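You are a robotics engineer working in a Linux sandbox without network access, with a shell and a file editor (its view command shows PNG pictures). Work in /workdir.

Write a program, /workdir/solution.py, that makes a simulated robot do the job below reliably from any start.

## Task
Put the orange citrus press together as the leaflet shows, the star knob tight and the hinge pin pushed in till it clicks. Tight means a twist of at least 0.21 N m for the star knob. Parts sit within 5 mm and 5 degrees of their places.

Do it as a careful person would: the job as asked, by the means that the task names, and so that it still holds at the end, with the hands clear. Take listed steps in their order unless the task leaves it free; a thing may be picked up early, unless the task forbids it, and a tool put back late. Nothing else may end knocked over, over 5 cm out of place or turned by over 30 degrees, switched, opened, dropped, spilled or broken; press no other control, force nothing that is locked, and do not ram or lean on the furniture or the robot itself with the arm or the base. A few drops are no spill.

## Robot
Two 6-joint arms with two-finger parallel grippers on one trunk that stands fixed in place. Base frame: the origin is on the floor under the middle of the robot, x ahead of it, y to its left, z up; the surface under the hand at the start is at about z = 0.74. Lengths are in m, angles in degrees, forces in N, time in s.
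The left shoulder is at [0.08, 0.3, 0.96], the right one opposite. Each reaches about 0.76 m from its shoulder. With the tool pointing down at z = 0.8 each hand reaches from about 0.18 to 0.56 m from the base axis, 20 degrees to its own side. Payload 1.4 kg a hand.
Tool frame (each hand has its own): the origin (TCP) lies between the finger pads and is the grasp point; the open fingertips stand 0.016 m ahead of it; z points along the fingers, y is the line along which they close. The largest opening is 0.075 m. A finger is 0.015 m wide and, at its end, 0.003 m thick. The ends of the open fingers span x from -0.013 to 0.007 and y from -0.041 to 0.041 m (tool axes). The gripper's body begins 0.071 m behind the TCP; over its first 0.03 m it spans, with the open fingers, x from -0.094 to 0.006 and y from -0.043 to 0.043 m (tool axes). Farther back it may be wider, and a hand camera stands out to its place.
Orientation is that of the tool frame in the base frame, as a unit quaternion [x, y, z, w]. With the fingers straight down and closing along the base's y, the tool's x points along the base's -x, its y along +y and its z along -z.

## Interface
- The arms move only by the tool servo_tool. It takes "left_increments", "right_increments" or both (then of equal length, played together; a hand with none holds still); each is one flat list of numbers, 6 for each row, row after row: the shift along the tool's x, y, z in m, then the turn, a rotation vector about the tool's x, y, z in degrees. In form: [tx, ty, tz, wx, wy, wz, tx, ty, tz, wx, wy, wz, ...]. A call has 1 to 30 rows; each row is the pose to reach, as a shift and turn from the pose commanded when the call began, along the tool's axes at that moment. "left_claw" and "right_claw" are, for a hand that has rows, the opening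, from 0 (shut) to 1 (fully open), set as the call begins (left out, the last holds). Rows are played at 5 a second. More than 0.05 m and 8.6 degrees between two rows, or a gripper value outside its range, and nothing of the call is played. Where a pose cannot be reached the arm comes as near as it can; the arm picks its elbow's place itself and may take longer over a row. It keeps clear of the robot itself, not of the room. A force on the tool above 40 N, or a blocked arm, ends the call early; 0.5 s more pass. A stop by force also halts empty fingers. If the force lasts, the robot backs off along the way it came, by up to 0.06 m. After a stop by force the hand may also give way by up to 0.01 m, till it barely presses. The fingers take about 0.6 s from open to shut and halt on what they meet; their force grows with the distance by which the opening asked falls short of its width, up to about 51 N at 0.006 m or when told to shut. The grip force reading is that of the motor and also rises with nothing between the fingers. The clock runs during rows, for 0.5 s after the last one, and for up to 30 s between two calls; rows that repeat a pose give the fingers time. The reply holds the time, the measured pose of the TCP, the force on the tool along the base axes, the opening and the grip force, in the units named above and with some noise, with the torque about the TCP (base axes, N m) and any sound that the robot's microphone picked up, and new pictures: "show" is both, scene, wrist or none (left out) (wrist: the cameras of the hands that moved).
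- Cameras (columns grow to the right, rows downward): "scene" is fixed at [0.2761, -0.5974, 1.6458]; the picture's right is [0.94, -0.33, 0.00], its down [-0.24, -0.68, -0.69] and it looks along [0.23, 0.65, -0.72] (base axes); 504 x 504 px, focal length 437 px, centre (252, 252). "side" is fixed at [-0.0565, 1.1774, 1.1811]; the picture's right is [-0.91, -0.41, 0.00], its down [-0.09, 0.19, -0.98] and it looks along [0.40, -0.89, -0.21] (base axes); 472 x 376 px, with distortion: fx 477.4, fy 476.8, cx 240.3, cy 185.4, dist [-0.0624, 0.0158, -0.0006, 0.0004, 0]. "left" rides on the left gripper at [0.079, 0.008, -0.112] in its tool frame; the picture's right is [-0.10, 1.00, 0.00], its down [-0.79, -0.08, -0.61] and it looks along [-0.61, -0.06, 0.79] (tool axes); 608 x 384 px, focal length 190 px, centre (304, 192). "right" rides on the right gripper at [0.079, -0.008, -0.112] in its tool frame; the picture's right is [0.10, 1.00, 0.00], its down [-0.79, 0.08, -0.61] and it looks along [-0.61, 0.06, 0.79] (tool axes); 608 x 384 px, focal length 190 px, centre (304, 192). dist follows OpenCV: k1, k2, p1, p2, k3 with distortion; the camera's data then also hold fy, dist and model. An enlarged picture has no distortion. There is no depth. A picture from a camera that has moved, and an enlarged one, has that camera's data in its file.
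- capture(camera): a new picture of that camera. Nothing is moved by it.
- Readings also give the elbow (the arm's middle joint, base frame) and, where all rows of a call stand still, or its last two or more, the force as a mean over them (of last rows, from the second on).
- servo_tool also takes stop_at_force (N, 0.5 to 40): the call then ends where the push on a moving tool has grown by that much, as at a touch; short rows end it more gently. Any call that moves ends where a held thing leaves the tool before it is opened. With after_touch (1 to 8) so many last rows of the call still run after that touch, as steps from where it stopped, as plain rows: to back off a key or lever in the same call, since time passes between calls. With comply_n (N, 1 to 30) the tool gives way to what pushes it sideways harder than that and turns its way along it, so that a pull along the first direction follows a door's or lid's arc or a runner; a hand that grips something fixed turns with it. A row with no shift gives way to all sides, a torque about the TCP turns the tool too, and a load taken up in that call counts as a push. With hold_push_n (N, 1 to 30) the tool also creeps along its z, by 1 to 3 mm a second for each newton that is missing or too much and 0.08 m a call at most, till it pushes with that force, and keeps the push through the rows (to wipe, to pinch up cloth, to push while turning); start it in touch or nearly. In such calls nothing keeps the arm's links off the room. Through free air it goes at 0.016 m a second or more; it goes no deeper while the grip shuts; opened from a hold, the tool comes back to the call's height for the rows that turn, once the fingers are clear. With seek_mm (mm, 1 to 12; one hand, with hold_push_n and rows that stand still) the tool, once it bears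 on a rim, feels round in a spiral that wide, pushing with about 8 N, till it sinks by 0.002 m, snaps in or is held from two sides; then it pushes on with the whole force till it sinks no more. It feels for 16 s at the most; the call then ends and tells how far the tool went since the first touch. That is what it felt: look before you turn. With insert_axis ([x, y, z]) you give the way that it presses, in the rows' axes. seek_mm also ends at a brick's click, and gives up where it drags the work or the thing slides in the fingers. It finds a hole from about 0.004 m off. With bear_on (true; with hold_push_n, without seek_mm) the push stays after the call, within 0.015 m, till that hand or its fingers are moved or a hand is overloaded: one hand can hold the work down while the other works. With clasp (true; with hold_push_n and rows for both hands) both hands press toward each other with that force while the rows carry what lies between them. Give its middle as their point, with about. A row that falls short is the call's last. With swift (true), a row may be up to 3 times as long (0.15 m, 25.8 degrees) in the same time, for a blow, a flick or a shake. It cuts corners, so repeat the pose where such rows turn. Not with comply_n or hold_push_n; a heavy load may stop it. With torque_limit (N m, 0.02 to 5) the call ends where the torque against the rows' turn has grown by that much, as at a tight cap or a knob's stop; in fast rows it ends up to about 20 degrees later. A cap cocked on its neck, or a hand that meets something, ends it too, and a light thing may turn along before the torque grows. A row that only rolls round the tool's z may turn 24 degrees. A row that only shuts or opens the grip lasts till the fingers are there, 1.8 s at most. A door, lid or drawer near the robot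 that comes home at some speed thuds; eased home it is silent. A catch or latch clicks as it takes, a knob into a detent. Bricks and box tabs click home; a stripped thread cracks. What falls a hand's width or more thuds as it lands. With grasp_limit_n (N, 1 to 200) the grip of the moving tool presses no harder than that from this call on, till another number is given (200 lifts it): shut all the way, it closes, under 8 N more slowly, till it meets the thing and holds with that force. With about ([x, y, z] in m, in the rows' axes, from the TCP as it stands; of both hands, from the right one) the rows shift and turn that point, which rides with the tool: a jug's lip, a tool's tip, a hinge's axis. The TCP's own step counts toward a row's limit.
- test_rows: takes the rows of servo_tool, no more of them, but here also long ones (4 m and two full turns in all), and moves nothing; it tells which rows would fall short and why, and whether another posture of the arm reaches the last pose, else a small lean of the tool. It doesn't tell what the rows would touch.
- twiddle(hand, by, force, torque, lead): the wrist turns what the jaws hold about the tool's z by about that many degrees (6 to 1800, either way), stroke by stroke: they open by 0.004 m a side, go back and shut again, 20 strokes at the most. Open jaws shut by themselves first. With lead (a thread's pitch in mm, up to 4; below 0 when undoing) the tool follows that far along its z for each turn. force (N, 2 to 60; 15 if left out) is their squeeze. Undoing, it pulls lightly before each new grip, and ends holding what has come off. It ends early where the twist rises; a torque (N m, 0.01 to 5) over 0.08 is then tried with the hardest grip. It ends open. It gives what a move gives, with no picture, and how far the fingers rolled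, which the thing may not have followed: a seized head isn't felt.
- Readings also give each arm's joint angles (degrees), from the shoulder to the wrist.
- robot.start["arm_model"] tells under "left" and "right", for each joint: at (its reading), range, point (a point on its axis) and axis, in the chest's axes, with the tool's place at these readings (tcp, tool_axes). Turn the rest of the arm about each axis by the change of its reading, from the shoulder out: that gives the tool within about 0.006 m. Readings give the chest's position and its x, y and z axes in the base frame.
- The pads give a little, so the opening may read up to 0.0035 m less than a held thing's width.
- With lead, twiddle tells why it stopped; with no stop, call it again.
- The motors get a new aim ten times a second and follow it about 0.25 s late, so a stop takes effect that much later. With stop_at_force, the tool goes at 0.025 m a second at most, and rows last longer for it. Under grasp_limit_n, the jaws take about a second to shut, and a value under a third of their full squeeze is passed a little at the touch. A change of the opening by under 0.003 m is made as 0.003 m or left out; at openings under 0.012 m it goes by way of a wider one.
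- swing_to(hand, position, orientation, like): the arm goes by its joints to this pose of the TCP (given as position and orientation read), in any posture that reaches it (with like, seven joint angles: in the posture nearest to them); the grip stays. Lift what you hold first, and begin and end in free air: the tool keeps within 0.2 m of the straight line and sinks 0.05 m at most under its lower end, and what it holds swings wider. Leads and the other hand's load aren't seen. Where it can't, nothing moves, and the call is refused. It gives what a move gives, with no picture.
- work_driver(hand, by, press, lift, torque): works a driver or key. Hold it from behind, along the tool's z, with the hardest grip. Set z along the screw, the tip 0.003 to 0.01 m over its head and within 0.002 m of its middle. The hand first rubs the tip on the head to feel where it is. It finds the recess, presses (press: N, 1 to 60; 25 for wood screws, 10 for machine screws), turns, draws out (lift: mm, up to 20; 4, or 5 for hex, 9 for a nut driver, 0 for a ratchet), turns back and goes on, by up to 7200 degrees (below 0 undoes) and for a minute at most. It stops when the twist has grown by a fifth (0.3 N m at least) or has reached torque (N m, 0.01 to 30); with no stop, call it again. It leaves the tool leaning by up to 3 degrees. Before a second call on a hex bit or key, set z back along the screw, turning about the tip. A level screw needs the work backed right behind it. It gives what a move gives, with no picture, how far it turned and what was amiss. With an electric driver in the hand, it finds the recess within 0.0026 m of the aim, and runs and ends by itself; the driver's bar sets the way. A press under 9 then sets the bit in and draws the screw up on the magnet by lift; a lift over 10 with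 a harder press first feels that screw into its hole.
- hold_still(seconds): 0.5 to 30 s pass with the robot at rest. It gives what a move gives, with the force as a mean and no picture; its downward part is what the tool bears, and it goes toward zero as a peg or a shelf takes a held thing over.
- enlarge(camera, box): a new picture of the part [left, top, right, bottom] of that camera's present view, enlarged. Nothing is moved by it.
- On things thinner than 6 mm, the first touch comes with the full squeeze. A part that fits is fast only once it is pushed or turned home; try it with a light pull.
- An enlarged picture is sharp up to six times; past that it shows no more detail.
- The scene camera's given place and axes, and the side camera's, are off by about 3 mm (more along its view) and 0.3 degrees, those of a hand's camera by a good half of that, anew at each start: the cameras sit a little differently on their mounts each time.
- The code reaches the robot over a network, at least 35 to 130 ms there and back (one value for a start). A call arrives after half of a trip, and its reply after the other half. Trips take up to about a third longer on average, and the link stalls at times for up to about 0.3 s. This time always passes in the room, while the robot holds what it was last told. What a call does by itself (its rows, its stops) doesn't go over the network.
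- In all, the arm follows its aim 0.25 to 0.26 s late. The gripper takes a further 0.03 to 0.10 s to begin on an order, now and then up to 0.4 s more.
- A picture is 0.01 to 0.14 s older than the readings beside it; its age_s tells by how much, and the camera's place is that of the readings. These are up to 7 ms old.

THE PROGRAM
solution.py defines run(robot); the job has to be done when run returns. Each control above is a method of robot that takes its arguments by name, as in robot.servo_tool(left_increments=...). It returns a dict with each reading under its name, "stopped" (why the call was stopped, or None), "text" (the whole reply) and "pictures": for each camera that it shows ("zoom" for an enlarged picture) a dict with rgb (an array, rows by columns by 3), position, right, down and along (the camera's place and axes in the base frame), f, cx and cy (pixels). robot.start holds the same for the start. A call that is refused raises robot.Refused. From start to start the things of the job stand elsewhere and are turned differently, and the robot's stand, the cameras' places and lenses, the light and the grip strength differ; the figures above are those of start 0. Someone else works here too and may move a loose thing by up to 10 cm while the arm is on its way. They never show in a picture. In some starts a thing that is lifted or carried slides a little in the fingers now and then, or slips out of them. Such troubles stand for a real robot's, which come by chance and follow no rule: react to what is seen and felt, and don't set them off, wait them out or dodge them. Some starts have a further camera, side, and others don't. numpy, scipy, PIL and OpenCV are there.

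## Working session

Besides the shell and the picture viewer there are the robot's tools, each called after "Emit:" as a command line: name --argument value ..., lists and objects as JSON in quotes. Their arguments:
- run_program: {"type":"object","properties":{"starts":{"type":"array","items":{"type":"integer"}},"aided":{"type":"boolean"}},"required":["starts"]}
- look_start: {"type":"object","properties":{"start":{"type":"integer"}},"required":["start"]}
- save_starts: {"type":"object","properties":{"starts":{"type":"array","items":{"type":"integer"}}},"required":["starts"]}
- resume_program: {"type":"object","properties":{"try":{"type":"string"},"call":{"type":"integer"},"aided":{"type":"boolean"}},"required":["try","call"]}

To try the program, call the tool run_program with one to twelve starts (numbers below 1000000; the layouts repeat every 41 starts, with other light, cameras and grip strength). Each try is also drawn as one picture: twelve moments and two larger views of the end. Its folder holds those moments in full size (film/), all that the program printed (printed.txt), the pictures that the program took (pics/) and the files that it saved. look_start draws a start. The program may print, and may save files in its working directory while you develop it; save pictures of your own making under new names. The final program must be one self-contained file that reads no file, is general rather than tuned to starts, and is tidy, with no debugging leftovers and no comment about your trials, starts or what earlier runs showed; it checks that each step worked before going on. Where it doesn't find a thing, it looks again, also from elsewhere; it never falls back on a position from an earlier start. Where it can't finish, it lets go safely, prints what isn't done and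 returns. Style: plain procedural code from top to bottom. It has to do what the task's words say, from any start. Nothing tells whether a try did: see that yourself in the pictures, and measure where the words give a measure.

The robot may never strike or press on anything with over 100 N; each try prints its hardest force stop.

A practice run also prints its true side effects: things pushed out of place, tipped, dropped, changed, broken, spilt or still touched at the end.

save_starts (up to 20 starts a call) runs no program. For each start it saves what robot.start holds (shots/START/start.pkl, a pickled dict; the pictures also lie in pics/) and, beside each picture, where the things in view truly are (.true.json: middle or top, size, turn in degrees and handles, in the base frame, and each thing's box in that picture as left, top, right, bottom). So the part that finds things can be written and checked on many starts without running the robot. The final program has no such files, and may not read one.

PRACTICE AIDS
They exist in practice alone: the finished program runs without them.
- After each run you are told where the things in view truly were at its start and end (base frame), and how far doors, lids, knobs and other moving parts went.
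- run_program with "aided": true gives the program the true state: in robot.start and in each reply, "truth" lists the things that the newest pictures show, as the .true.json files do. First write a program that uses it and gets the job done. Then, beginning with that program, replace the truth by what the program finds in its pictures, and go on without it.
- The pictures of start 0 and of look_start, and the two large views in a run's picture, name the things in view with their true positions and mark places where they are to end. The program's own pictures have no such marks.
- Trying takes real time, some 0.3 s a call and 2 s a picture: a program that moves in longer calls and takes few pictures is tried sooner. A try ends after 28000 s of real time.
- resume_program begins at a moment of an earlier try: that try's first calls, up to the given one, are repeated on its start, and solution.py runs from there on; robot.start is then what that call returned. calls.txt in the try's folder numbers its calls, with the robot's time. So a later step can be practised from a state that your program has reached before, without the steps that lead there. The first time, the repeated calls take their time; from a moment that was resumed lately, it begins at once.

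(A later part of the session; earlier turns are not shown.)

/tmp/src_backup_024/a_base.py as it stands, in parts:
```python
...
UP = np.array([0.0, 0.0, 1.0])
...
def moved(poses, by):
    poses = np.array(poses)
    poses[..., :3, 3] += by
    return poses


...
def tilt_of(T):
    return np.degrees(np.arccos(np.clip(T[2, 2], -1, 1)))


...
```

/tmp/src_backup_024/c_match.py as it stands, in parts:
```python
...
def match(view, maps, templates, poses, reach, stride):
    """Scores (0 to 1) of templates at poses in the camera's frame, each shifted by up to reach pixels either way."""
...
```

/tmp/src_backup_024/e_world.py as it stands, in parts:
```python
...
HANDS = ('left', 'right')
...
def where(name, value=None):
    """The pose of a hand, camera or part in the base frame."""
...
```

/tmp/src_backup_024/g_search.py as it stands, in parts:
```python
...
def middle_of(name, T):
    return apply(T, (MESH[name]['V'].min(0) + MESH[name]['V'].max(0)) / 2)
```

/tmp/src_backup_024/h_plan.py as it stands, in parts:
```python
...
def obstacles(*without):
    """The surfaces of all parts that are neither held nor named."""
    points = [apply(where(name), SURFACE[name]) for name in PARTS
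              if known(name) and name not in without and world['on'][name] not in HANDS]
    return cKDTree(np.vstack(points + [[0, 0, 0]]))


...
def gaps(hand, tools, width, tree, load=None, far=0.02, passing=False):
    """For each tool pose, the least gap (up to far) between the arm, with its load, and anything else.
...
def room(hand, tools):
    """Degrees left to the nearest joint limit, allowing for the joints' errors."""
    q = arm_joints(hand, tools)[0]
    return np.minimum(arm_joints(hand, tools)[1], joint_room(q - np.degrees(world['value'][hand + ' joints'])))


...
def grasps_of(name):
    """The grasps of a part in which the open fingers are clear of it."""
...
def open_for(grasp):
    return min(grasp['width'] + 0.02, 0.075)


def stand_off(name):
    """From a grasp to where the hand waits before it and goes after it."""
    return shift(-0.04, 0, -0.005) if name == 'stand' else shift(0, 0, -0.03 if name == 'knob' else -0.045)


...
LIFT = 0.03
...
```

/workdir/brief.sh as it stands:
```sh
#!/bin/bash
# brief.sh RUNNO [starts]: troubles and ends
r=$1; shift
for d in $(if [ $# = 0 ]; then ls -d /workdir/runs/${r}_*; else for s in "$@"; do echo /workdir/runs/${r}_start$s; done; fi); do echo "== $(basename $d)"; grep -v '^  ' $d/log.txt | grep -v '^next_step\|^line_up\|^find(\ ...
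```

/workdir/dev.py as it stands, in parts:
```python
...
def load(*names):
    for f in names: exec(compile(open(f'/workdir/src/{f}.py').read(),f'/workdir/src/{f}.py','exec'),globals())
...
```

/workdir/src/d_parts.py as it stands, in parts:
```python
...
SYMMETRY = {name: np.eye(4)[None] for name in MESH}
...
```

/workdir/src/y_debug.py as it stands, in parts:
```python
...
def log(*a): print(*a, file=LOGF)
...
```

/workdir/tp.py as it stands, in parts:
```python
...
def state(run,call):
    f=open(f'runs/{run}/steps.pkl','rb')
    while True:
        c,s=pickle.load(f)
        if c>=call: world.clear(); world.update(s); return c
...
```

```bash
cd /workdir && ./brief.sh 025; grep -h "tap\|squeeze" runs/025_*/log.txt | tr '\n' ';'
```

```text
== 025_start11
(l stand 10)19 (l stand 10)56 (l ring 30)80 !!ring arm lost look_below(left)121 !!ring arm is nowhere to be seen !!ring arm is nowhere to be seen !!ring arm is nowhere to be seen !!ring arm is nowhere to be seen END calls 332 sim 369s fast [] real 823s cpu 87s fitted [] 

== 025_start12
(l stand 0)18 (l ring 30)54 (r funnel 55)83 ~ ~ ~ ~ (l cone 40)182 (l head 10)210 v218 (l head 30)226 (r knob 40)255 !!star knob lost look_below(right)260 (l knob 70)262 v274 (l knob 0)284 ~ screw_down(left)312 tight393 (r lever 47)405 v415 (l lever 20)424 ~ (l pin 0)462 v472 (l pin 10)481 push_through(l pin)500 click_pin()517 !!hinge pin lost look_below(left)536 (r pin 50)560 v575 (l pin 10)584 push_through(l pin)608 click_pin()616 END calls 635 sim 1007s fast ['knob', 'pin'] real 2087s cpu 153s fitted ['ring', 'funnel', 'cone', 'head', 'knob', 'lever', 'pin'] 

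== 025_start14
(l stand 10)20 (l stand 0)56 !!stand lost look_below(left)61 (l stand 0)66 (l ring 4)94 (r funnel 45)122 ~ ~ (l cone 30)167 (l head 20)195 (l knob 0)227 ~ screw_down(left)249 tight327 (l lever 20)339 ~ (r pin 0)370 v383 (l pin 10)391 push_through(l pin)415 click_pin()424 END calls 441 sim 678s fast ['knob', 'pin'] real 1401s cpu 72s fitted ['ring', 'funnel', 'cone', 'head', 'knob', 'lever', 'pin'] 

== 025_start16
(l stand 30)21 (l stand 0)64 (l stand 10)99 (r ring 30)129 v142 (l ring 4)151 (r funnel 55)182 ~ ~ (l cone 40)229 !!reamer cone lost look_below(left)236 (r cone 45)241 (l head 10)270 v283 (l head 30)292 (l knob 0)326 ~ screw_down(left)350 tight431 (l lever 60)443 v453 !!lever lost look_below(left)463 (r lever 30)469 v478 (l lever 20)486 ~ (r pin 10)521 v531 (l pin 10)539 push_through(l pin)569 click_pin()579 END calls 598 sim 933s fast ['knob', 'pin'] real 1933s cpu 114s fitted ['ring', 'funnel', 'cone', 'head', 'knob', 'lever', 'pin'] 

== 025_start2
(l stand 10)18 (l stand 0)62 (l ring 0)97 (r funnel 65)130 ~ ~ (l cone 25)195 (l cone 20)226 (l head 0)253 (r knob 0)284 v295 (l knob 0)303 ~ screw_down(left)330 tight407 (l lever 30)417 v427 (l lever 20)435 ~ (l pin 0)467 v477 (l pin 0)485 push_through(l pin)503 click_pin()511 END calls 526 sim 755s fast ['knob', 'pin'] real 1607s cpu 106s fitted ['ring', 'funnel', 'cone', 'head', 'knob', 'lever', 'pin'] 

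== 025_start23
(l stand 10)29 (l ring 4)65 (r funnel 35)96 ~ (l cone 40)135 (l head 10)164 TROUBLE no hand can take the star knob and bring it on look_below(left)197 TROUBLE no hand can take the star knob and bring it on look_below(left)199 TROUBLE no hand can take the star knob and bring it on look_below(left)201 TROUBLE no hand can take the star knob and bring it on look_below(left)203 END calls 204 sim 394s fast [] real 2141s cpu 1381s fitted ['ring', 'funnel', 'cone', 'head'] 

== 025_start3
(l stand 20)22 (l ring 30)51 (r funnel 45)86 !!funnel lost look_below(right)100 (r funnel 50)107 ~ (r cone 40)155 (l head 0)178 (r knob 0)216 v228 (l knob 0)236 ~ screw_down(left)260 tight336 (r lever 30)347 v359 !!lever lost look_below(right)369 (r lever 15)379 v391 !!lever lost look_below(right)401 (r lever 30)408 v417 !!lever lost look_below(right)427 (l lever 33)432 v443 !!lever lost look_below(left)453 END calls 455 sim 754s fast ['knob'] real 1501s cpu 121s fitted ['ring', 'funnel', 'cone', 'head', 'knob'] 

== 025_start34
(l stand 10)18 (l stand 0)51 (l ring 4)86 (r funnel 45)116 ~ ~ ~ (l cone 35)199 (l head 10)229 v237 (l head 30)246 (r knob 60)277 v288 (l knob 0)298 ~ screw_down(left)325 tight404 (r lever 47)415 v428 (l lever 20)436 ~ (l pin 0)470 v480 (l pin 10)489 push_through(l pin)505 ~ ~ ~ !!hinge pin does not go in find_in_hand(l pin)566 ~ push_through(l pin)592 click_pin()602 END calls 621 sim 981s fast ['knob', 'pin'] real 2192s cpu 122s fitted ['ring', 'funnel', 'cone', 'head', 'knob', 'lever', 'pin'] 

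== 025_start35
(l stand 10)16 (l stand 0)54 (l ring 4)85 !!ring arm lost look_below(left)89 (l ring 30)92 (r funnel 55)125 ~ ~ (l cone 40)187 !!reamer cone is not in the fingers as it was look_below(left)213 (l head 20)213 (r knob 130)246 !!star knob lies otherwise than it seemed look_below(right)251 (r knob 120)251 v259 (r knob 60)267 !!star knob lost look_below(right)271 (r knob 50)273 v282 (l knob 0)290 ~ screw_down(left)315 tight389 (l lever 20)400 ~ (r pin 0)435 v449 (l pin 10)457 push_through(l pin)479 click_pin()492 END calls 509 sim 865s fast ['knob', 'pin'] real 1757s cpu 179s fitted ['ring', 'funnel', 'cone', 'head', 'knob', 'lever', 'pin'] 

== 025_start37
(l stand 10)23 (l ring 30)51 (r funnel 45)84 ~ (r cone 40)119 (l head 0)142 (r knob 0)181 v194 (l knob 0)202 ~ screw_down(left)229 tight304 (r lever 60)313 v325 (l lever 20)333 ~ (r pin 0)373 v383 (l pin 10)391 push_through(l pin)416 TROUBLE row 1 steps farther than a row can; nothing moved look_below(left)428 click_pin()428 END calls 447 sim 740s fast ['knob', 'pin'] real 1423s cpu 95s fitted ['ring', 'funnel', 'cone', 'head', 'knob', 'lever', 'pin'] 

== 025_start5
(l stand 10)22 (l ring 4)59 !!ring arm lost look_below(left)63 (l ring 30)66 (r funnel 55)99 ~ (l cone 30)132 (l head 20)160 (l knob 0)193 ~ screw_down(left)217 tight299 (l lever 0)310 ~ ~ (l pin 0)351 v361 (l pin 10)369 push_through(l pin)386 click_pin()408 END calls 425 sim 618s fast ['knob', 'pin'] real 1290s cpu 61s fitted ['ring', 'funnel', 'cone', 'head', 'knob', 'lever', 'pin'] 

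== 025_start7
(l stand 10)25 (l stand 0)63 (l stand 0)92 (l ring 4)124 (r funnel 40)150 ~ ~ (l cone 35)198 (l head 0)228 (l knob 0)258 ~ screw_down(left)285 tight362 (l lever 20)373 ~ (r pin 0)413 v422 (l pin 10)430 push_through(l pin)454 click_pin()463 END calls 482 sim 696s fast ['knob', 'pin'] real 1508s cpu 72s fitted ['ring', 'funnel', 'cone', 'head', 'knob', 'lever', 'pin'] 

   tap 20.125241404977174;   tap 19.39961886550656;   tap 16.935176803381758;   squeeze 0.0055 0.0288 0;   tap 16.467521829153267;   squeeze 0.0055 0.05 1;   tap 16.08647275065784;   squeeze 0.0055 0.0503 1;   tap 15.537503909159131;   squeeze 0.0055 0.0502 1;   tap 15.952653055606524;   squeeze 0.0055 0.0501 1;   tap 20.141442193605165;   tap 20.57546227934956;   tap 23.354310093484454;   tap 16.21492022505924;   squeeze 0.0055 0.0502 1;   tap 19.30660797836726;   tap 15.872874553541195;   squeeze 0.0055 0.0504 1;   tap 18.755339341861905;   squeeze 0.0055 0.0505 1;   tap 23.907703800909527;   tap 24.754355441745112;   tap 17.958045730961533;   squeeze 0.0055 0.0504 1;   tap 16.16108148938403;   squeeze 0.0055 0.0502 1;
```

```bash
cd /workdir && cat lg.sh; ./lg.sh runs/025_start11 96 126 | cut -c1-190
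```

```text
#!/bin/bash
# lg.sh RUN FROM TO : compact log between calls
python3 - "$@" <<'P'
import sys,re
run,a,b=sys.argv[1],int(sys.argv[2]),int(sys.argv[3]); c=0; L=open(f'/workdir/runs/{run}/log.txt').read().split('\n'); fits={}; sm=0
for l in L:
    m=re.search(r'#(\d+)',l)
    if m: c=int(m[1])
    if not a<=c<=b: continue
    l=re.sub(r' +',' ',l).replace('[ ','[').replace('stopped in row','STOP').strip()
    if re.match(r'm\d+ ',l):
        fits[l.split()[0]]=l
        if ' NO ' in l: print(' '.join(l.split()[:10]))
        continue
    if l.startswith('learn'):
        f=fits.get(l.split()[1],'').split(' d[')[0].split(); l=' '.join(f[:2]+f[3:4]+f[5:7]+l.split()[2:])
        if len(sys.argv)>4: l=re.sub(r'err \[.*\] ','',l)
    if re.match(r'#\d+ s . n[12] off',l) and len(sys.argv)>4: continue
    print(l[:130])
PTraceback (most recent call last):
  File "<stdin>", line 2, in <module>
FileNotFoundError: [Errno 2] No such file or directory: '/workdir/runs/runs/025_start11/log.txt'
```

```bash
cd /workdir && ./lg.sh runs/025_start3 345 372 | cut -c1-190
```

```text
Traceback (most recent call last):
  File "<stdin>", line 2, in <module>
FileNotFoundError: [Errno 2] No such file or directory: '/workdir/runs/runs/025_start3/log.txt'
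```

```bash
cd /workdir && ./lg.sh 025_start11 92 124
```

```text
#92 s l n2 off [-1.7 0.3 1.7] 0.3 F[0 -1 1] w7.8
#93 s l n1 off [-0.2 -0.2 -1. ] 0.4 F[-2 -1 -2] w7.8
#94 s l n1 off [-0.4 -0.2 -1.2] 0.1 F[2 -1 0] w7.8
#95 s l n1 off [-0.1 -0.2 -0.6] 0.1 F[-1 0 -2] w7.8
m104 #96 ring sc0.57 ev59 err [2. 0.9 0.8] off 112.0 0.2 0.2
m106 #96 stand sc0.83 ev52 err [3.2 1.8 -0.1]
#97 s l n1 off [0.2 -0.3 -0.1] 0.1 F[-1 -1 -3] w7.8
#98 s l n5 12 off [-0.5 1. 1.1] 0.1 F[4 -1 0] w7.8
line_up(left ring . 0.091) #98
m107 #99 ring sc0.57 ev58 err [2.1 0.2 0.6] off 92.7 1.6 0.1
m109 #99 stand sc0.81 ev45 err [3.4 1.7 -0.1]
#100 s l n1 off [0.7 0.1 1.3] 0.4 F[-2 0 -1] w7.8
#101 s l n1 off [1. 0.6 -0.4] 0.2 F[-3 0 -3] w7.8
#102 s l n1 off [0.7 -0.7 -0.1] 0.1 F[1 1 0] w7.8
#103 s l n1 off [0.7 0.6 0.2] 0.1 F[0 0 -2] w7.8
m110 #104 ring sc0.58 ev59 err [2.2 0.5 0.9] off 90.9 1.0 0.1
m112 #104 stand sc0.82 ev51 err [3.5 1.7 -0.1]
#105 s l n1 off [0.1 -0.3 0. ] 0.1 F[1 0 -2] w7.8
slide_in(left ring .) #105
#106 s l n7 14 off [-0.9 -0.5 1.1] 0.3 F[2 0 1] w7.8
m113 #107 ring sc0.55 ev51 err [2.6 0.5 1.5] off 80.0 1.3 0.6
m115 #107 stand sc0.80 ev53 err [3.4 1.8 -0.1]
#108 s l n22 14 off [-2. -0.7 60.7] 0.5 F[-4 1 1] w7.9 STOP 9 (left hand): the force on the tool changed by as much as was asked; 
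m116 #109 l ring NO sc0.10 ev-8 su2 co0.61 len509
m117 #109 ring~ sc0.52 ev43 err [1.4 0.7 -0.1] off 66.9 1.8 4.3
m118 #109 stand sc0.67 ev45 err [3.5 1.6 -0.1]
#110 s l n17 14 off [-1.6 -0. 61.1] 3.9 F[-5 1 4] w7.9 STOP 4 (left hand): the force on the tool changed by as much as was asked; 
m119 #111 ring sc0.53 ev42 err [1.7 1. 0.4] off 66.7 1.7 4.4
m121 #111 stand sc0.66 ev46 err [3.5 1.5 -0.1]
#112 s l n17 14 off [-1.6 0. 61.2] 3.3 F[-6 0 4] w7.9 STOP 5 (left hand): the force on the tool changed by as much as was asked; t
m123 #113 ring~ sc0.54 ev47 err [1.5 1. 0.8] off 66.9 1.9 4.4
m124 #113 stand sc0.68 ev45 err [3.6 1.4 -0.1]
leave(left ring) #113
#114 s l n1 on off [-0.1 0.1 0.1] 0.2 F[-7 0 5] w7.9
#115 s l n3 on w=20 200 off [-0.2 -0.8 1. ] 0.2 F[0 0 -1] w19.9
#116 s l n6 off [2.5 0.3 -4.9] 0.5 F[1 0 -1] w19.9
m125 #117 stand sc0.50 ev27 err [3.1 1.3 -0.1]
m126 #117 l ring NO sc0.05 ev-16 su2 co0.04 len639
m127 #117 l ring~ NO sc0.10 ev-9 su1 co0.06 len616
m128 #118 stand sc0.54 ev34 err [3. 1.3 -0.1]
m129 #118 l ring NO sc0.04 ev-17 su1 co0.07 len647
m130 #118 l ring~ NO sc0.08 ev-10 su0 co0.06 len607
m131 #119 stand sc0.55 ev35 err [2.9 1.3 -0.1]
m132 #119 l ring NO sc0.04 ev-17 su1 co0.07 len648
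m133 #119 l ring~ NO sc0.10 ev-11 su3 co0.07 len627
TROUBLE the ring arm is not where it was
recover() #119
#120 s l n3 on w=20 200 off [2.6 0.2 -4.7] 0.5 F[1 1 -1] w19.9
#121 s l n6 off [1.1 0.8 -0.2] 0.4 F[-1 1 -1] w19.9
look_below(left) #121
find(left . ring . 0.45) #122
m134 #123 l ring NO sc0.08 ev-12 su1 co0.43 len803
m135 #124 l ring NO sc0.06 ev-16 su1 co0.45 len686
m136 #124 l ring NO sc0.11 ev-12 su7 co0.46 len786
m137 #123 l ring NO sc0.07 ev-17 su4 co0.51 len793
m139 #124 l ring NO sc0.09 ev-11 su2 co0.35 len879
```

```bash
cd /workdir && ./lg.sh 025_start3 345 370
```

```text
#345 s l n3 on w=60 200 off [-0. 0.4 0. ] 0.2 F[1 0 1] w60.1
m263 #346 head sc0.52 ev14 err [0.4 3.1 0.1] off 0.4 0.2 1.1
m264 #346 knob sc0.75 ev14 err [1.3 3.8 -0.4] off -0.9 0.0 0.3
#347 s l n5 off [0.7 -1.4 0.5] 0.5 F[-4 2 -2] w60.1
next_step() #347
take(right lever lean30 w21) #347
#348 s l n24 off [-2.3 -0.4 -1.1] 0.5 F[0 1 1] w60.1
#349 s r n18 w=41 off [0.8 2.5 -0.5] 0.6 F[-4 5 -1] w39.9
#350 s r n17 on w=41 off [-2.2 1.3 0.7] 0.4 F[-5 -2 1] w39.9
m266 #351 lever sc0.72 ev50 err [2.8 3.2 -0.5]
#352 s r n6 16 off [0.9 -3. 0.4] 0.0 F[-6 -2 1] w39.9
#353 s r n2 off [0.8 0.3 0.7] 0.3 F[-5 -2 1] w39.9
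#354 s r n1 off [2.1 1. 0.8] 0.3 F[-5 -2 1] w39.9
#355 s r n1 off [-1. -0.7 -2.2] 0.2 F[4 1 0] w39.9
#356 s r n3 on w=0 200 off [-0.2 -0.3 -1. ] 0.2 F[1 0 1] w20.9
#357 s r n1 on off [0. -0.4 -0.3] 0.0 F[2 1 0] w20.9
#358 s r n5 off [-4.1 -1.5 -7.7] 1.4 F[0 0 -5] w20.9
m268 #359 lever sc0.74 ev15 err [3.2 4.6 0.9]
put_down(right lever . .) #359
#360 s r n16 off [0.7 -0.4 -1.9] 1.1 F[3 5 -3] w20.9
m270 #361 lever sc0.80 ev18 err [-1.2 7. 2.1]
#362 s r n4 off [1. -0.2 1.3] 0.2 F[-2 -3 -1] w20.9
#363 s r n5 12 off [0.2 1.2 0.7] 0.4 F[-2 -2 1] w20.9
#364 s r n1 on off [0.2 1.1 0.4] 0.2 F[-2 -3 -1] w20.9
#365 s r n3 on w=33 200 off [-0.3 0.2 0.1] 0.5 F[0 0 1] w32.8
#366 s r n6 off [4.5 -0.2 -0.8] 2.3 F[3 1 -2] w32.8
m272 #367 r lever NO sc0.03 ev-9 su0 co0.25 len318
m273 #367 r lever~ NO sc0.03 ev-9 su0 co0.25 len316
TROUBLE the lever is not where it was
recover() #367
#368 s r n3 on w=33 200 off [4.4 -0.3 -0.8] 2.2 F[3 0 -1] w32.8
#369 s r n6 off [-1.3 1.9 2. ] 0.3 F[0 0 -1] w32.8
look_below(right) #369
find(right . lever . 0.45) #370
```

```bash
cd /workdir && cat mont.py | head -30; ls runs/025_start3/v3[5-9]*.jpg runs/025_start3/v4*.jpg | xargs -n1 basename | tr '\n' ' '; python3 - <<'E'
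import cv2, numpy as np
ids=[351,359,361,367,370,391,393,399,402,417,419,425,443,445,451]
ims=[]
import os
for i in ids:
    p=f'runs/025_start3/v{i}.jpg'
    if os.path.exists(p):
        im=cv2.resize(cv2.imread(p),(456,288)); cv2.putText(im,str(i),(5,20),0,0.7,(0,0,255),2); ims.append(im)
while len(ims)%4: ims.append(np.zeros_like(ims[0]))
cv2.imwrite('/tmp/m.png',np.vstack([np.hstack(ims[i:i+4]) for i in range(0,len(ims),4)]))
E
```

```text
import sys,cv2,numpy as np,os
def mont(files,cols=4,out='/tmp/m.png',w=None,label=True):
    ims=[cv2.imread(f) if isinstance(f,str) else f for f in files]
    if w: ims=[cv2.resize(i,(w,int(i.shape[0]*w/i.shape[1])),interpolation=cv2.INTER_AREA) for i in ims]
    H=max(i.shape[0] for i in ims); W=max(i.shape[1] for i in ims)
    M=np.zeros((H*((len(ims)+cols-1)//cols),W*min(cols,len(ims)),3),np.uint8)
    for k,i in enumerate(ims):
        y,x=(k//cols)*H,(k%cols)*W
        M[y:y+i.shape[0],x:x+i.shape[1]]=i
        if label and isinstance(files[k],str): cv2.putText(M,os.path.basename(files[k])[:-4],(x+3,y+14),0,0.5,(0,255,255),1)
    cv2.imwrite(out,M)
if __name__=='__main__':
    mont(sys.argv[3:],int(sys.argv[1]),w=int(sys.argv[2]) or None)
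v351.jpg v359.jpg v361.jpg v367.jpg v370.jpg v371.jpg v372.jpg v373.jpg v374.jpg v377.jpg v378.jpg v379.jpg v382.jpg v384.jpg v391.jpg v393.jpg v399.jpg v402.jpg v403.jpg v406.jpg v407.jpg v408.jpg v411.jpg v417.jpg v419.jpg v425.jpg v430.jpg v431.jpg v432.jpg v435.jpg v437.jpg v443.jpg v445.jpg v451.jpg 
```

View /tmp/m.png

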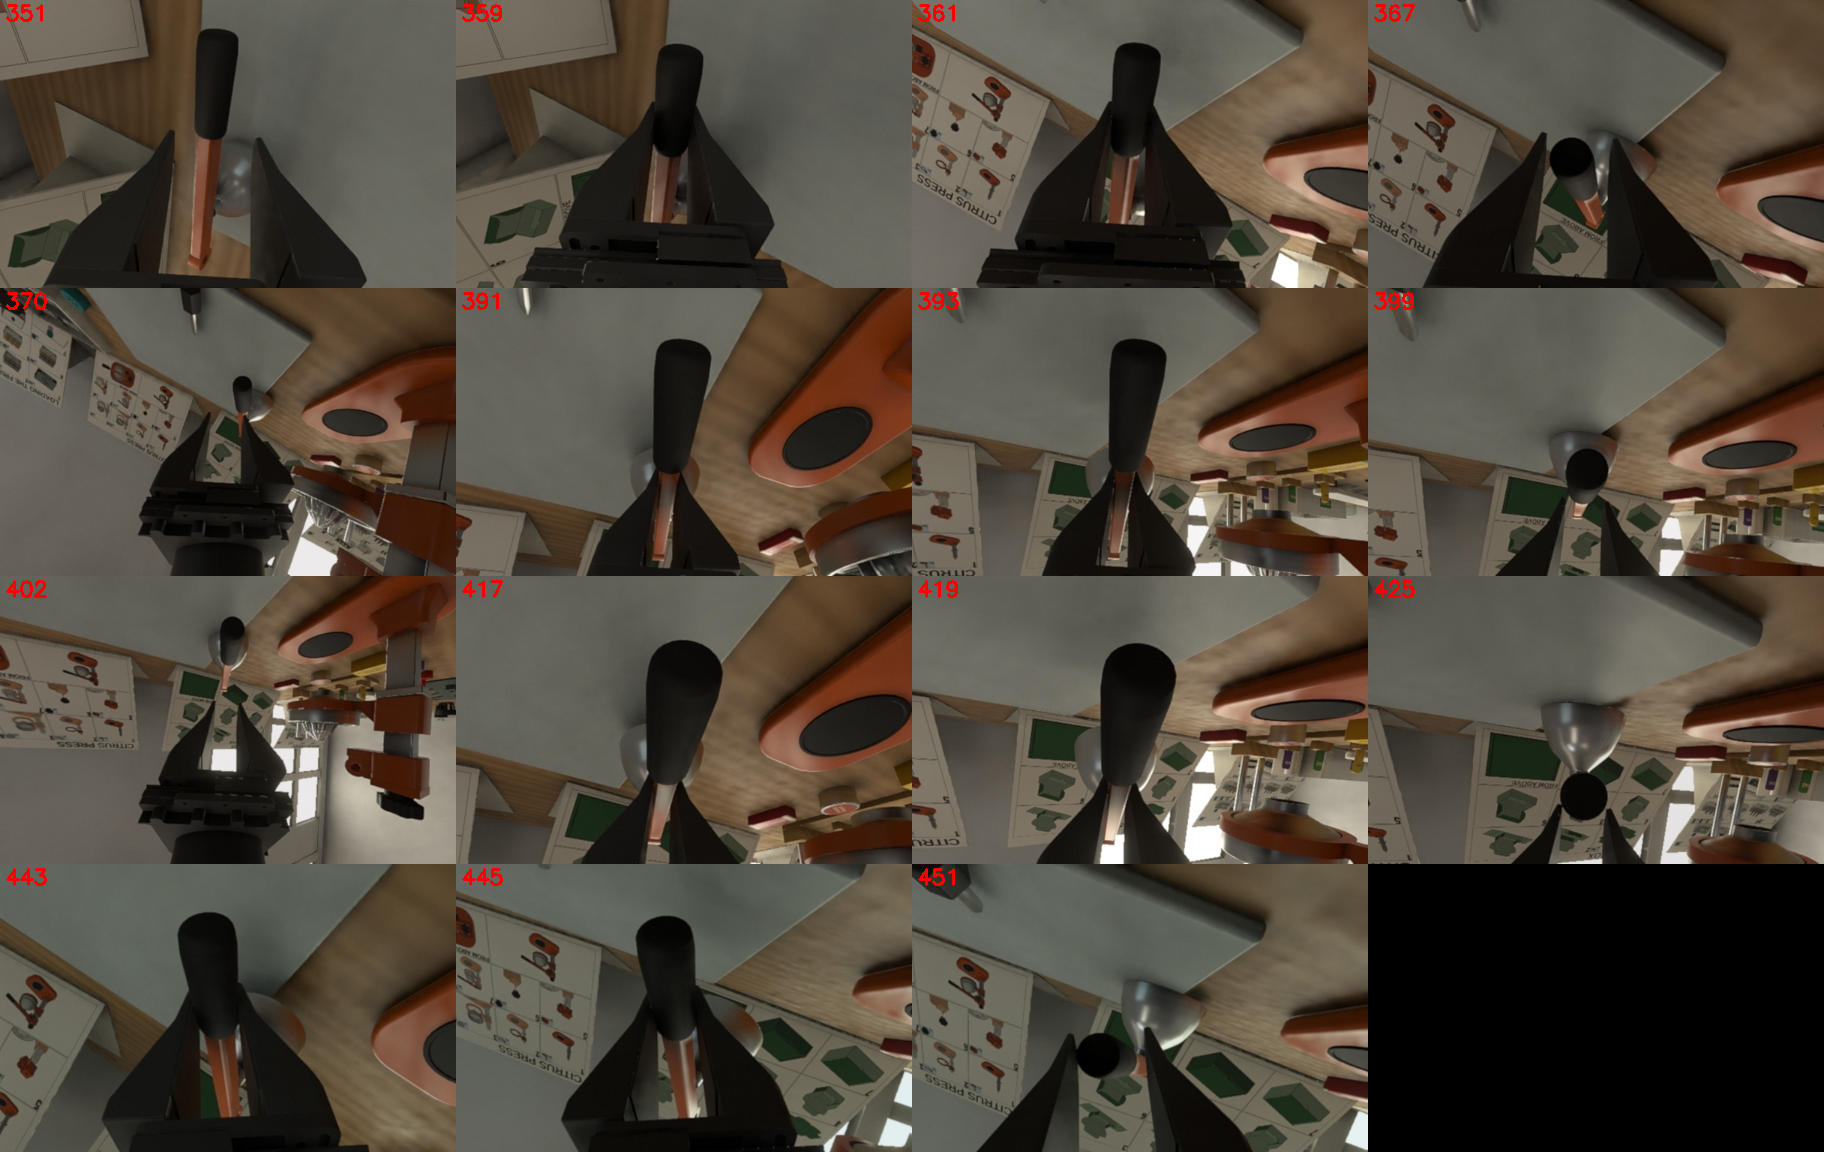

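```bash
cd /workdir && cat > an4.py <<'E'
import pickle, glob, re, sys, numpy as np
def fits(d):
    with open(d+'/fits.pkl','rb') as f:
        while True:
            try: yield pickle.load(f)
            except EOFError: return
for d in sorted(glob.glob('runs/0[12][0-9]_*')):
    try: L=open(d+'/log.txt').read().split('\n')
    except: continue
    want={}
    for i,l in enumerate(L):
        m=re.match(r'put_down\((\w+) (\w+)',l)
        if m:
            seen=False
            for j in range(i+1,min(i+60,len(L))):
                if re.search(r' on w=',L[j]): seen=True
                mm=re.match(r'  m(\d+) #\d+ \w (\w+)(~?) (ok|NO)',L[j])
                if seen and mm and mm[2]==m[2] and mm[3]:
                    want[int(mm[1])]=(m[2], mm[4], L[j].split(' d[')[1][:60]); break
    if not want: continue
    for n,v,name,slack,st in fits(d):
        if n in want:
            T=st['value'][name]; tilt=np.degrees(np.arccos(np.clip(T[2,2],-1,1)))
            if tilt>5 or want[n][1]=='NO': print(d[5:], name, 'tilt %.0f'%tilt, want[n][1], want[n][2])
E
python3 an4.py
```

```text
021_start22 lever tilt 29 ok  1.1 -1.4 -3.6][-0.6  0.5  0.4] 0.2s
021_start31 knob tilt 90 NO   3.  -10.9  13.6][ -8.9  -7.4 -11.6] 0.1s
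025_start16 lever tilt 34 NO  6.1  3.8 -5.3][-3.9  0.5  1.9] 0.1s
025_start3 lever tilt 34 NO -2.2 -0.6  0.5][ 0.4 -0.3 -1.5] 0.1s
025_start3 lever tilt 34 NO  1.3 10.2 -1.3][ 7.  -2.6 -4.9] 0.2s
025_start3 lever tilt 34 NO  2.7 -9.4  9.7][-1.6 -1.5  1.4] 0.1s
025_start3 lever tilt 34 NO 11.4 -2.7  1.7][ 7.4  0.9 -3.6] 0.1s
025_start35 knob tilt 90 ok -0.9  2.1 -1. ][ -3.   -4.1 -11.9] 0.1s
```

```bash
cd /workdir && cat tp.py; echo ------; cat tplan.py; echo -----; cat dev.py | head -60; grep -n "knob" runs/025_start23/log.txt | grep learn | head
```

```text
from dev import *
import dev
load('e_world','f_look','g_search','h_plan','i_move'); from dev import *
def state(run,call):
    f=open(f'runs/{run}/steps.pkl','rb')
    while True:
        c,s=pickle.load(f)
        if c>=call: world.clear(); world.update(s); return c
def lean(g): return int(round(np.degrees(np.arccos(-g['T'][2,2]))))
------
from tp import *
Tr=pickle.load(open('truth.pkl','rb'))
class R: pass
def setup(s,seed=0):
    dice=np.random.default_rng(seed+s)
    r=R(); r.start=pickle.load(open(f'shots/{s}/start.pkl','rb')); begin(r)
    b=Tr[s].get('parts board')
    if not b: return False
    believe('board',shift(*b['centre'][:2],TABLE)@turn('z',wrap(b['yaw'],90)),spread(.001,1))
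    for n in PARTS:
        t=Tr[s].get(TN[n])
        if not t: return False
        c=t['centre']; yaw=t['yaw']+90*(n=='pin'); rest=(0,0)
        if n=='funnel' and t['tilt']>10: rest=(0,t['tilt']); yaw=dice.uniform(0,360)
        if n=='lever' and t['tilt']>5: rest=(0,t['tilt'])
        if n=='knob' and t['tilt']>10: rest=(t['tilt'],0); yaw=-90+wrap(yaw+90,180) if s!=34 else yaw
        fl=TABLE if n=='stand' or not over_board(np.array(c)) else BOARD_TOP
        believe(n,shift(c[0],c[1],fl)@turn('z',yaw)@rest_pose(n,rest),spread(.001,1))
    world['far']=max(corners(name)[:, 0].max() for name in ['board', 'stand'] + loose_parts()) + 0.03
    return True
def do(n,out,**k):
    t=time.time(); w=choose_carry(n,**k); n=w['name']
    tool=where(n)@w['grasp']['T']
    out.append(f"{n}({w['hand'][0]} l{lean(w['grasp'])} {w['cost']:.1f}{' %.0fs'%(time.time()-t) if time.time()-t>6 else ''})")
    world['tried'].append((n,w['hand'],w['grasp']['T']))
    if w['spot'] is not None: world['value'][n]=w['spot']
    return w['spot'] is None
if __name__=='__main__':
  for s in map(int,sys.argv[1:]):
    if not setup(s): print(s,'skip'); continue
    out=[]; t=time.time()
    try:
      for k in range(8):
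        if stand_is_handy(): break
        g,path=choose_stand_carry()
        swept = cKDTree(carried(path, MESH['stand base']['shell']).reshape(-1, 3))
        bl=[name for name in loose_parts() if swept.query(corners(name))[0].min() < 0.012 and not over_board(corners(name), 0.01).all()]
        if bl: do(bl[0],out,keep_clear=swept); continue
        out.append('st'); world['value']['stand']=path[-1]
      for n in PARTS[1:]:
        for k in range(9):
            if do(n,out): break
        believe(n,PLACE[n],spread(.001,1),'stand')
    except Trouble as e: out.append('!!! '+str(e))
    print(s,len(out),' '.join(out),'%.0fs'%(time.time()-t),flush=True)
-----
import sys,os,json,pickle,glob,time
sys.path.insert(0,'/workdir')
from mont import mont
def load(*names):
    for f in names: exec(compile(open(f'/workdir/src/{f}.py').read(),f'/workdir/src/{f}.py','exec'),globals())
load('a_base','b_mesh','c_fit','c_match','d_parts')
np.set_printoptions(precision=3,suppress=True,linewidth=200)
TN=dict(ring='ring arm',head='fork head',lever='press lever',pin='hinge pin',knob='star knob',cone='reamer cone',funnel='juice funnel',stand='citrus press stand')
def true_pose(n,t):
    m=MESH[n]; lo=m['V'].min(0); lo[2]=0 if n in('stand','cone') else lo[2]; c=(m['V'].max(0)+lo)/2
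    return pose(rot('z',t['yaw']+(90 if n=='pin' else 0)),t['centre'])@shift(*-c)
def dots(img,view,m,T,others=(),M=None,count=300,col=None):
    s=outline(view,m,T,others,count)
    if s is None: return img
    uv=project(view,apply(T,s['points']))
    if M is not None: uv=uv@M[:,:2].T+M[:,2]
    for (u,v),r,b in zip(uv,s['red'],s['bright']):
        cv2.circle(img,(int(round(u*16)),int(round(v*16))),10,col or ((0,255,0) if r else (255,255,0) if b else (255,0,255)),-1,cv2.LINE_AA,4)
    return img
def show(view,m,T,others=(),out=330):
    uv=project(view,apply(T,m['V'])); c=(uv.max(0)+uv.min(0))/2; h=(uv.max(0)-uv.min(0)).max()/2*1.1
    M=np.array([[out/2/h,0,out/2-c[0]*out/2/h],[0,out/2/h,out/2-c[1]*out/2/h]])
    return dots(cv2.warpAffine(view['rgb'][...,::-1],M,(out,out),flags=cv2.INTER_CUBIC),view,m,T,others,M)
def load_pic(path):
    j=json.load(open(path[:-4]+'.json')); j['rgb']=cv2.imread(path)[...,::-1].copy(); return j
def cov(p,a): return np.diag(np.concatenate([np.broadcast_to(p,3),np.radians(np.broadcast_to(a,3))])**2)
def rpose(r,h): return pose(Rotation.from_quat(r[h+'_orientation']).as_matrix(),r[h+'_position'])
```

```bash
cd /workdir && cat > t23.py <<'E'
from tp import *
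state('025_start23',190)
T=where('knob'); print(T, middle_of('knob',T), tilt_of(T), where('board')[:3,3])
print('true', [ (k,v) for k,v in pickle.load(open('truth.pkl','rb'))[23]['star knob'].items()])
grasps=grasps_of('knob'); tree=obstacles('knob'); print(len(grasps))
G=np.array([g['T'] for g in grasps]); W=np.array([open_for(g) for g in grasps])
for hand in HANDS:
    rows=[]
    for ti,S in enumerate(SYMMETRY['knob']):
        tools=T@S@G
        r=np.minimum(room(hand,tools),room(hand,tools@stand_off('knob')))
        r2=room(hand,moved(tools,LIFT*UP))
        g=np.minimum(gaps(hand,tools,W,tree),gaps(hand,tools@stand_off('knob'),W,tree))
        for k in range(len(G)): rows.append((min(r[k]/1000,g[k]),r[k],r2[k],1000*g[k],tools[k][:3,2],tools[k][:3,1],W[k]))
    rows.sort(key=lambda x:-x[0])
    for x in rows[:8]: print(hand,'room %.1f %.1f gap %.1f'%x[1:4],x[4],x[5],x[6])
E
python3 t23.py; python3 - <<'E'
import cv2
im=cv2.imread('/workdir/runs/025_start23/film.png'); print(im.shape)
E
ls runs/025_start23/film | head -20
```

```text
[[ 0.102  0.092 -0.99   0.181]
 [-0.868 -0.477 -0.134 -0.176]
 [-0.485  0.874  0.031  0.755]
 [ 0.     0.     0.     1.   ]] [ 0.17  -0.177  0.755] 88.21540253325676 [ 0.35  -0.137  0.74 ]
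true [('name', 'star knob'), ('centre', [0.17, -0.174, 0.754]), ('size', [0.032, 0.028, 0.023]), ('yaw', 95.0), ('tilt', 90), ('foot_top_z', [0.74, 0.768]), ('box', [64, 0, 97, 15])]
341
left room 0.7 5.3 gap -1.0 [-0.52  -0.085 -0.85 ] [-0.135  0.991 -0.017] 0.05
left room 1.7 5.9 gap -1.2 [-0.52  -0.085 -0.85 ] [-0.135  0.991 -0.017] 0.05
left room 2.6 6.4 gap -1.7 [-0.52  -0.085 -0.85 ] [-0.135  0.991 -0.017] 0.05
left room -1.2 4.6 gap -1.7 [-0.522 -0.071 -0.85 ] [-0.134  0.991  0.   ] 0.051500000000000004
left room 8.3 9.9 gap -1.7 [-0.368 -0.05  -0.929] [-0.134  0.991  0.   ] 0.051500000000000004
left room 10.1 11.3 gap -1.7 [-0.366 -0.065 -0.928] [-0.135  0.991 -0.017] 0.05
left room 9.0 10.6 gap -2.1 [-0.368 -0.05  -0.929] [-0.134  0.991  0.   ] 0.051500000000000004
left room 8.7 10.2 gap -2.1 [-0.368 -0.05  -0.929] [-0.134  0.991  0.   ] 0.051500000000000004
right room 33.8 35.1 gap -1.0 [-0.52  -0.085 -0.85 ] [-0.135  0.991 -0.017] 0.05
right room 34.2 35.4 gap -1.0 [-0.522 -0.071 -0.85 ] [-0.134  0.991  0.   ] 0.051500000000000004
right room 35.1 36.4 gap -1.2 [-0.522 -0.071 -0.85 ] [-0.134  0.991  0.   ] 0.051500000000000004
right room 34.8 36.0 gap -1.2 [-0.52  -0.085 -0.85 ] [-0.135  0.991 -0.017] 0.05
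right room 35.8 37.0 gap -1.7 [-0.52  -0.085 -0.85 ] [-0.135  0.991 -0.017] 0.05
right room 36.1 37.4 gap -1.7 [-0.522 -0.071 -0.85 ] [-0.134  0.991  0.   ] 0.051500000000000004
right room 39.6 40.6 gap -1.7 [-0.368 -0.05  -0.929] [-0.134  0.991  0.   ] 0.051500000000000004
right room 40.0 40.9 gap -1.7 [-0.366 -0.065 -0.928] [-0.135  0.991 -0.017] 0.05
(1000, 1280, 3)
00_0s.png
01_21s.png
02_45s.png
03_62s.png
04_85s.png
05_101s.png
06_133s.png
07_162s.png
08_194s.png
09_230s.png
10_323s.png
11_394s.png
```

```bash
cd /workdir && ./lg.sh 025_start12 496 536 q
```

```text
m401 #497 pin sc0.60 ev13 off 39.8 0.3 0.4
m403 #497 head sc0.66 ev12 off 0.0 0.4 0.6
slide_in(left pin .) #498
#499 s l n7 14 off [-0.2 -0.5 -0.5] 0.2 F[2 -4 -1] w21.2
m404 #500 pin sc0.64 ev10 off 28.8 0.9 0.2
m406 #500 head sc0.63 ev13 off 0.0 0.4 0.6
push_through(left pin .) #500
m407 #502 pin sc0.61 ev11 off 29.5 1.0 0.3
m409 #502 head sc0.63 ev14 off 0.0 0.4 0.6
#503 s l n4 off [1.4 -6.5 -0.3] 2.3 F[2 1 -3] w21.2
#504 s l n4 on off [0.2 -0.9 0.6] 0.5 F[2 0 -3] w21.2
m410 #505 pin sc0.67 ev6 off 21.1 1.5 1.3
m412 #505 head sc0.76 ev19 off 0.0 0.4 0.6
tap 20.125241404977174
m413 #507 pin sc0.64 ev11 off 30.1 0.9 0.4
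m415 #507 head sc0.67 ev13 off 0.0 0.4 0.6
#508 s l n4 off [1. -4.8 -0.9] 1.3 F[3 0 -4] w21.2
#509 s l n2 on off [0.1 -1. -0.3] 0.4 F[2 4 -3] w21.2
m416 #510 pin sc0.76 ev8 off 19.0 1.7 0.5
m418 #510 head sc0.74 ev19 off 0.0 0.4 0.6
tap 19.39961886550656
#511 s l n4 off [0.7 -3.3 -0.8] 1.1 F[2 4 -2] w21.2
#512 s l n2 on off [0.1 -0.1 0.1] 0.2 F[5 -2 -3] w21.2
m419 #513 pin sc0.66 ev4 off 16.7 1.2 0.8
m421 #513 head sc0.64 ev16 off 0.0 0.4 0.6
tap 16.935176803381758
leave(left pin) #513
#514 s l n1 on off [0.4 0.3 0.1] 0.1 F[4 -2 -4] w21.2
#515 s l n3 on w=33 200 off [0.5 0.1 -0.2] 0.2 F[0 1 -1] w33.1
#516 s l n6 off [-0.5 0.5 1.7] 1.2 F[2 0 -2] w33.1
m422 #517 head sc0.73 ev16 off 0.0 0.4 0.6
m423 #517 pin sc0.75 ev14 off 16.2 1.3 0.5
next_step() #517
click_pin() #517
#518 s l n18 w=75 off [0.2 2.3 0.8] 0.4 F[-4 2 -1] w74.9
m425 #519 l head NO sc0.78 ev8 su1 co0.43 len57
m426 #519 pin sc0.68 ev13 off 16.1 1.3 0.7
#520 s l n3 off [-1.3 -0.1 0.8] 0.4 F[-1 0 2] w74.9
m428 #523 l head NO sc0.72 ev4 su4 co0.67 len53
m429 #523 pin sc0.61 ev10 off 16.1 1.3 0.8
m431 #527 head sc0.85 ev5 off 0.0 0.4 0.5
m432 #527 pin sc0.65 ev12 off 16.0 1.4 1.0
#530 s l n3 on w=64 off [0.1 0.6 -0.6] 0.3 F[1 -1 2] w64.1
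#531 s l n3 on w=55 off [-0.2 0. -0.2] 0.6 F[3 -1 6] w55.4
#532 s l n3 on w=0 off [-1.6 7.5 -0.7] 2.0 F[3 3 4] w28.8
EXTRA heard thud
#533 s l n3 on w=75 200 off [-0.7 2.9 -1.4] 0.6 F[0 1 1] w74.9
squeeze 0.0055 0.0288 0
m434 #534 l head NO sc0.72 ev1 su4 co0.50 len35
m435 #534 l pin NO sc0.16 ev-5 su5 co0.27 len59
m436 #534 l pin~ NO sc0.19 ev-3 su4 co0.27 len61
TROUBLE the hinge pin is not where it was
recover() #534
#535 s l n3 on w=75 200 off [-0.8 2.9 -1.5] 0.6 F[0 -1 0] w74.9
#536 s l n6 off [1.8 -0.5 0. ] 0.6 F[-4 2 -2] w74.9
look_below(left) #536
```

```bash
cd /workdir && ls runs/025_start12/v5[0-3]*.jpg | xargs -n1 basename | tr '\n' ' '; python3 mont.py 4 456 $(ls runs/025_start12/v5[0-3]*.jpg | head -16)
```

```text
v500.jpg v502.jpg v505.jpg v507.jpg v510.jpg v513.jpg v517.jpg v519.jpg v523.jpg v527.jpg v534.jpg v537.jpg v538.jpg v539.jpg 
```

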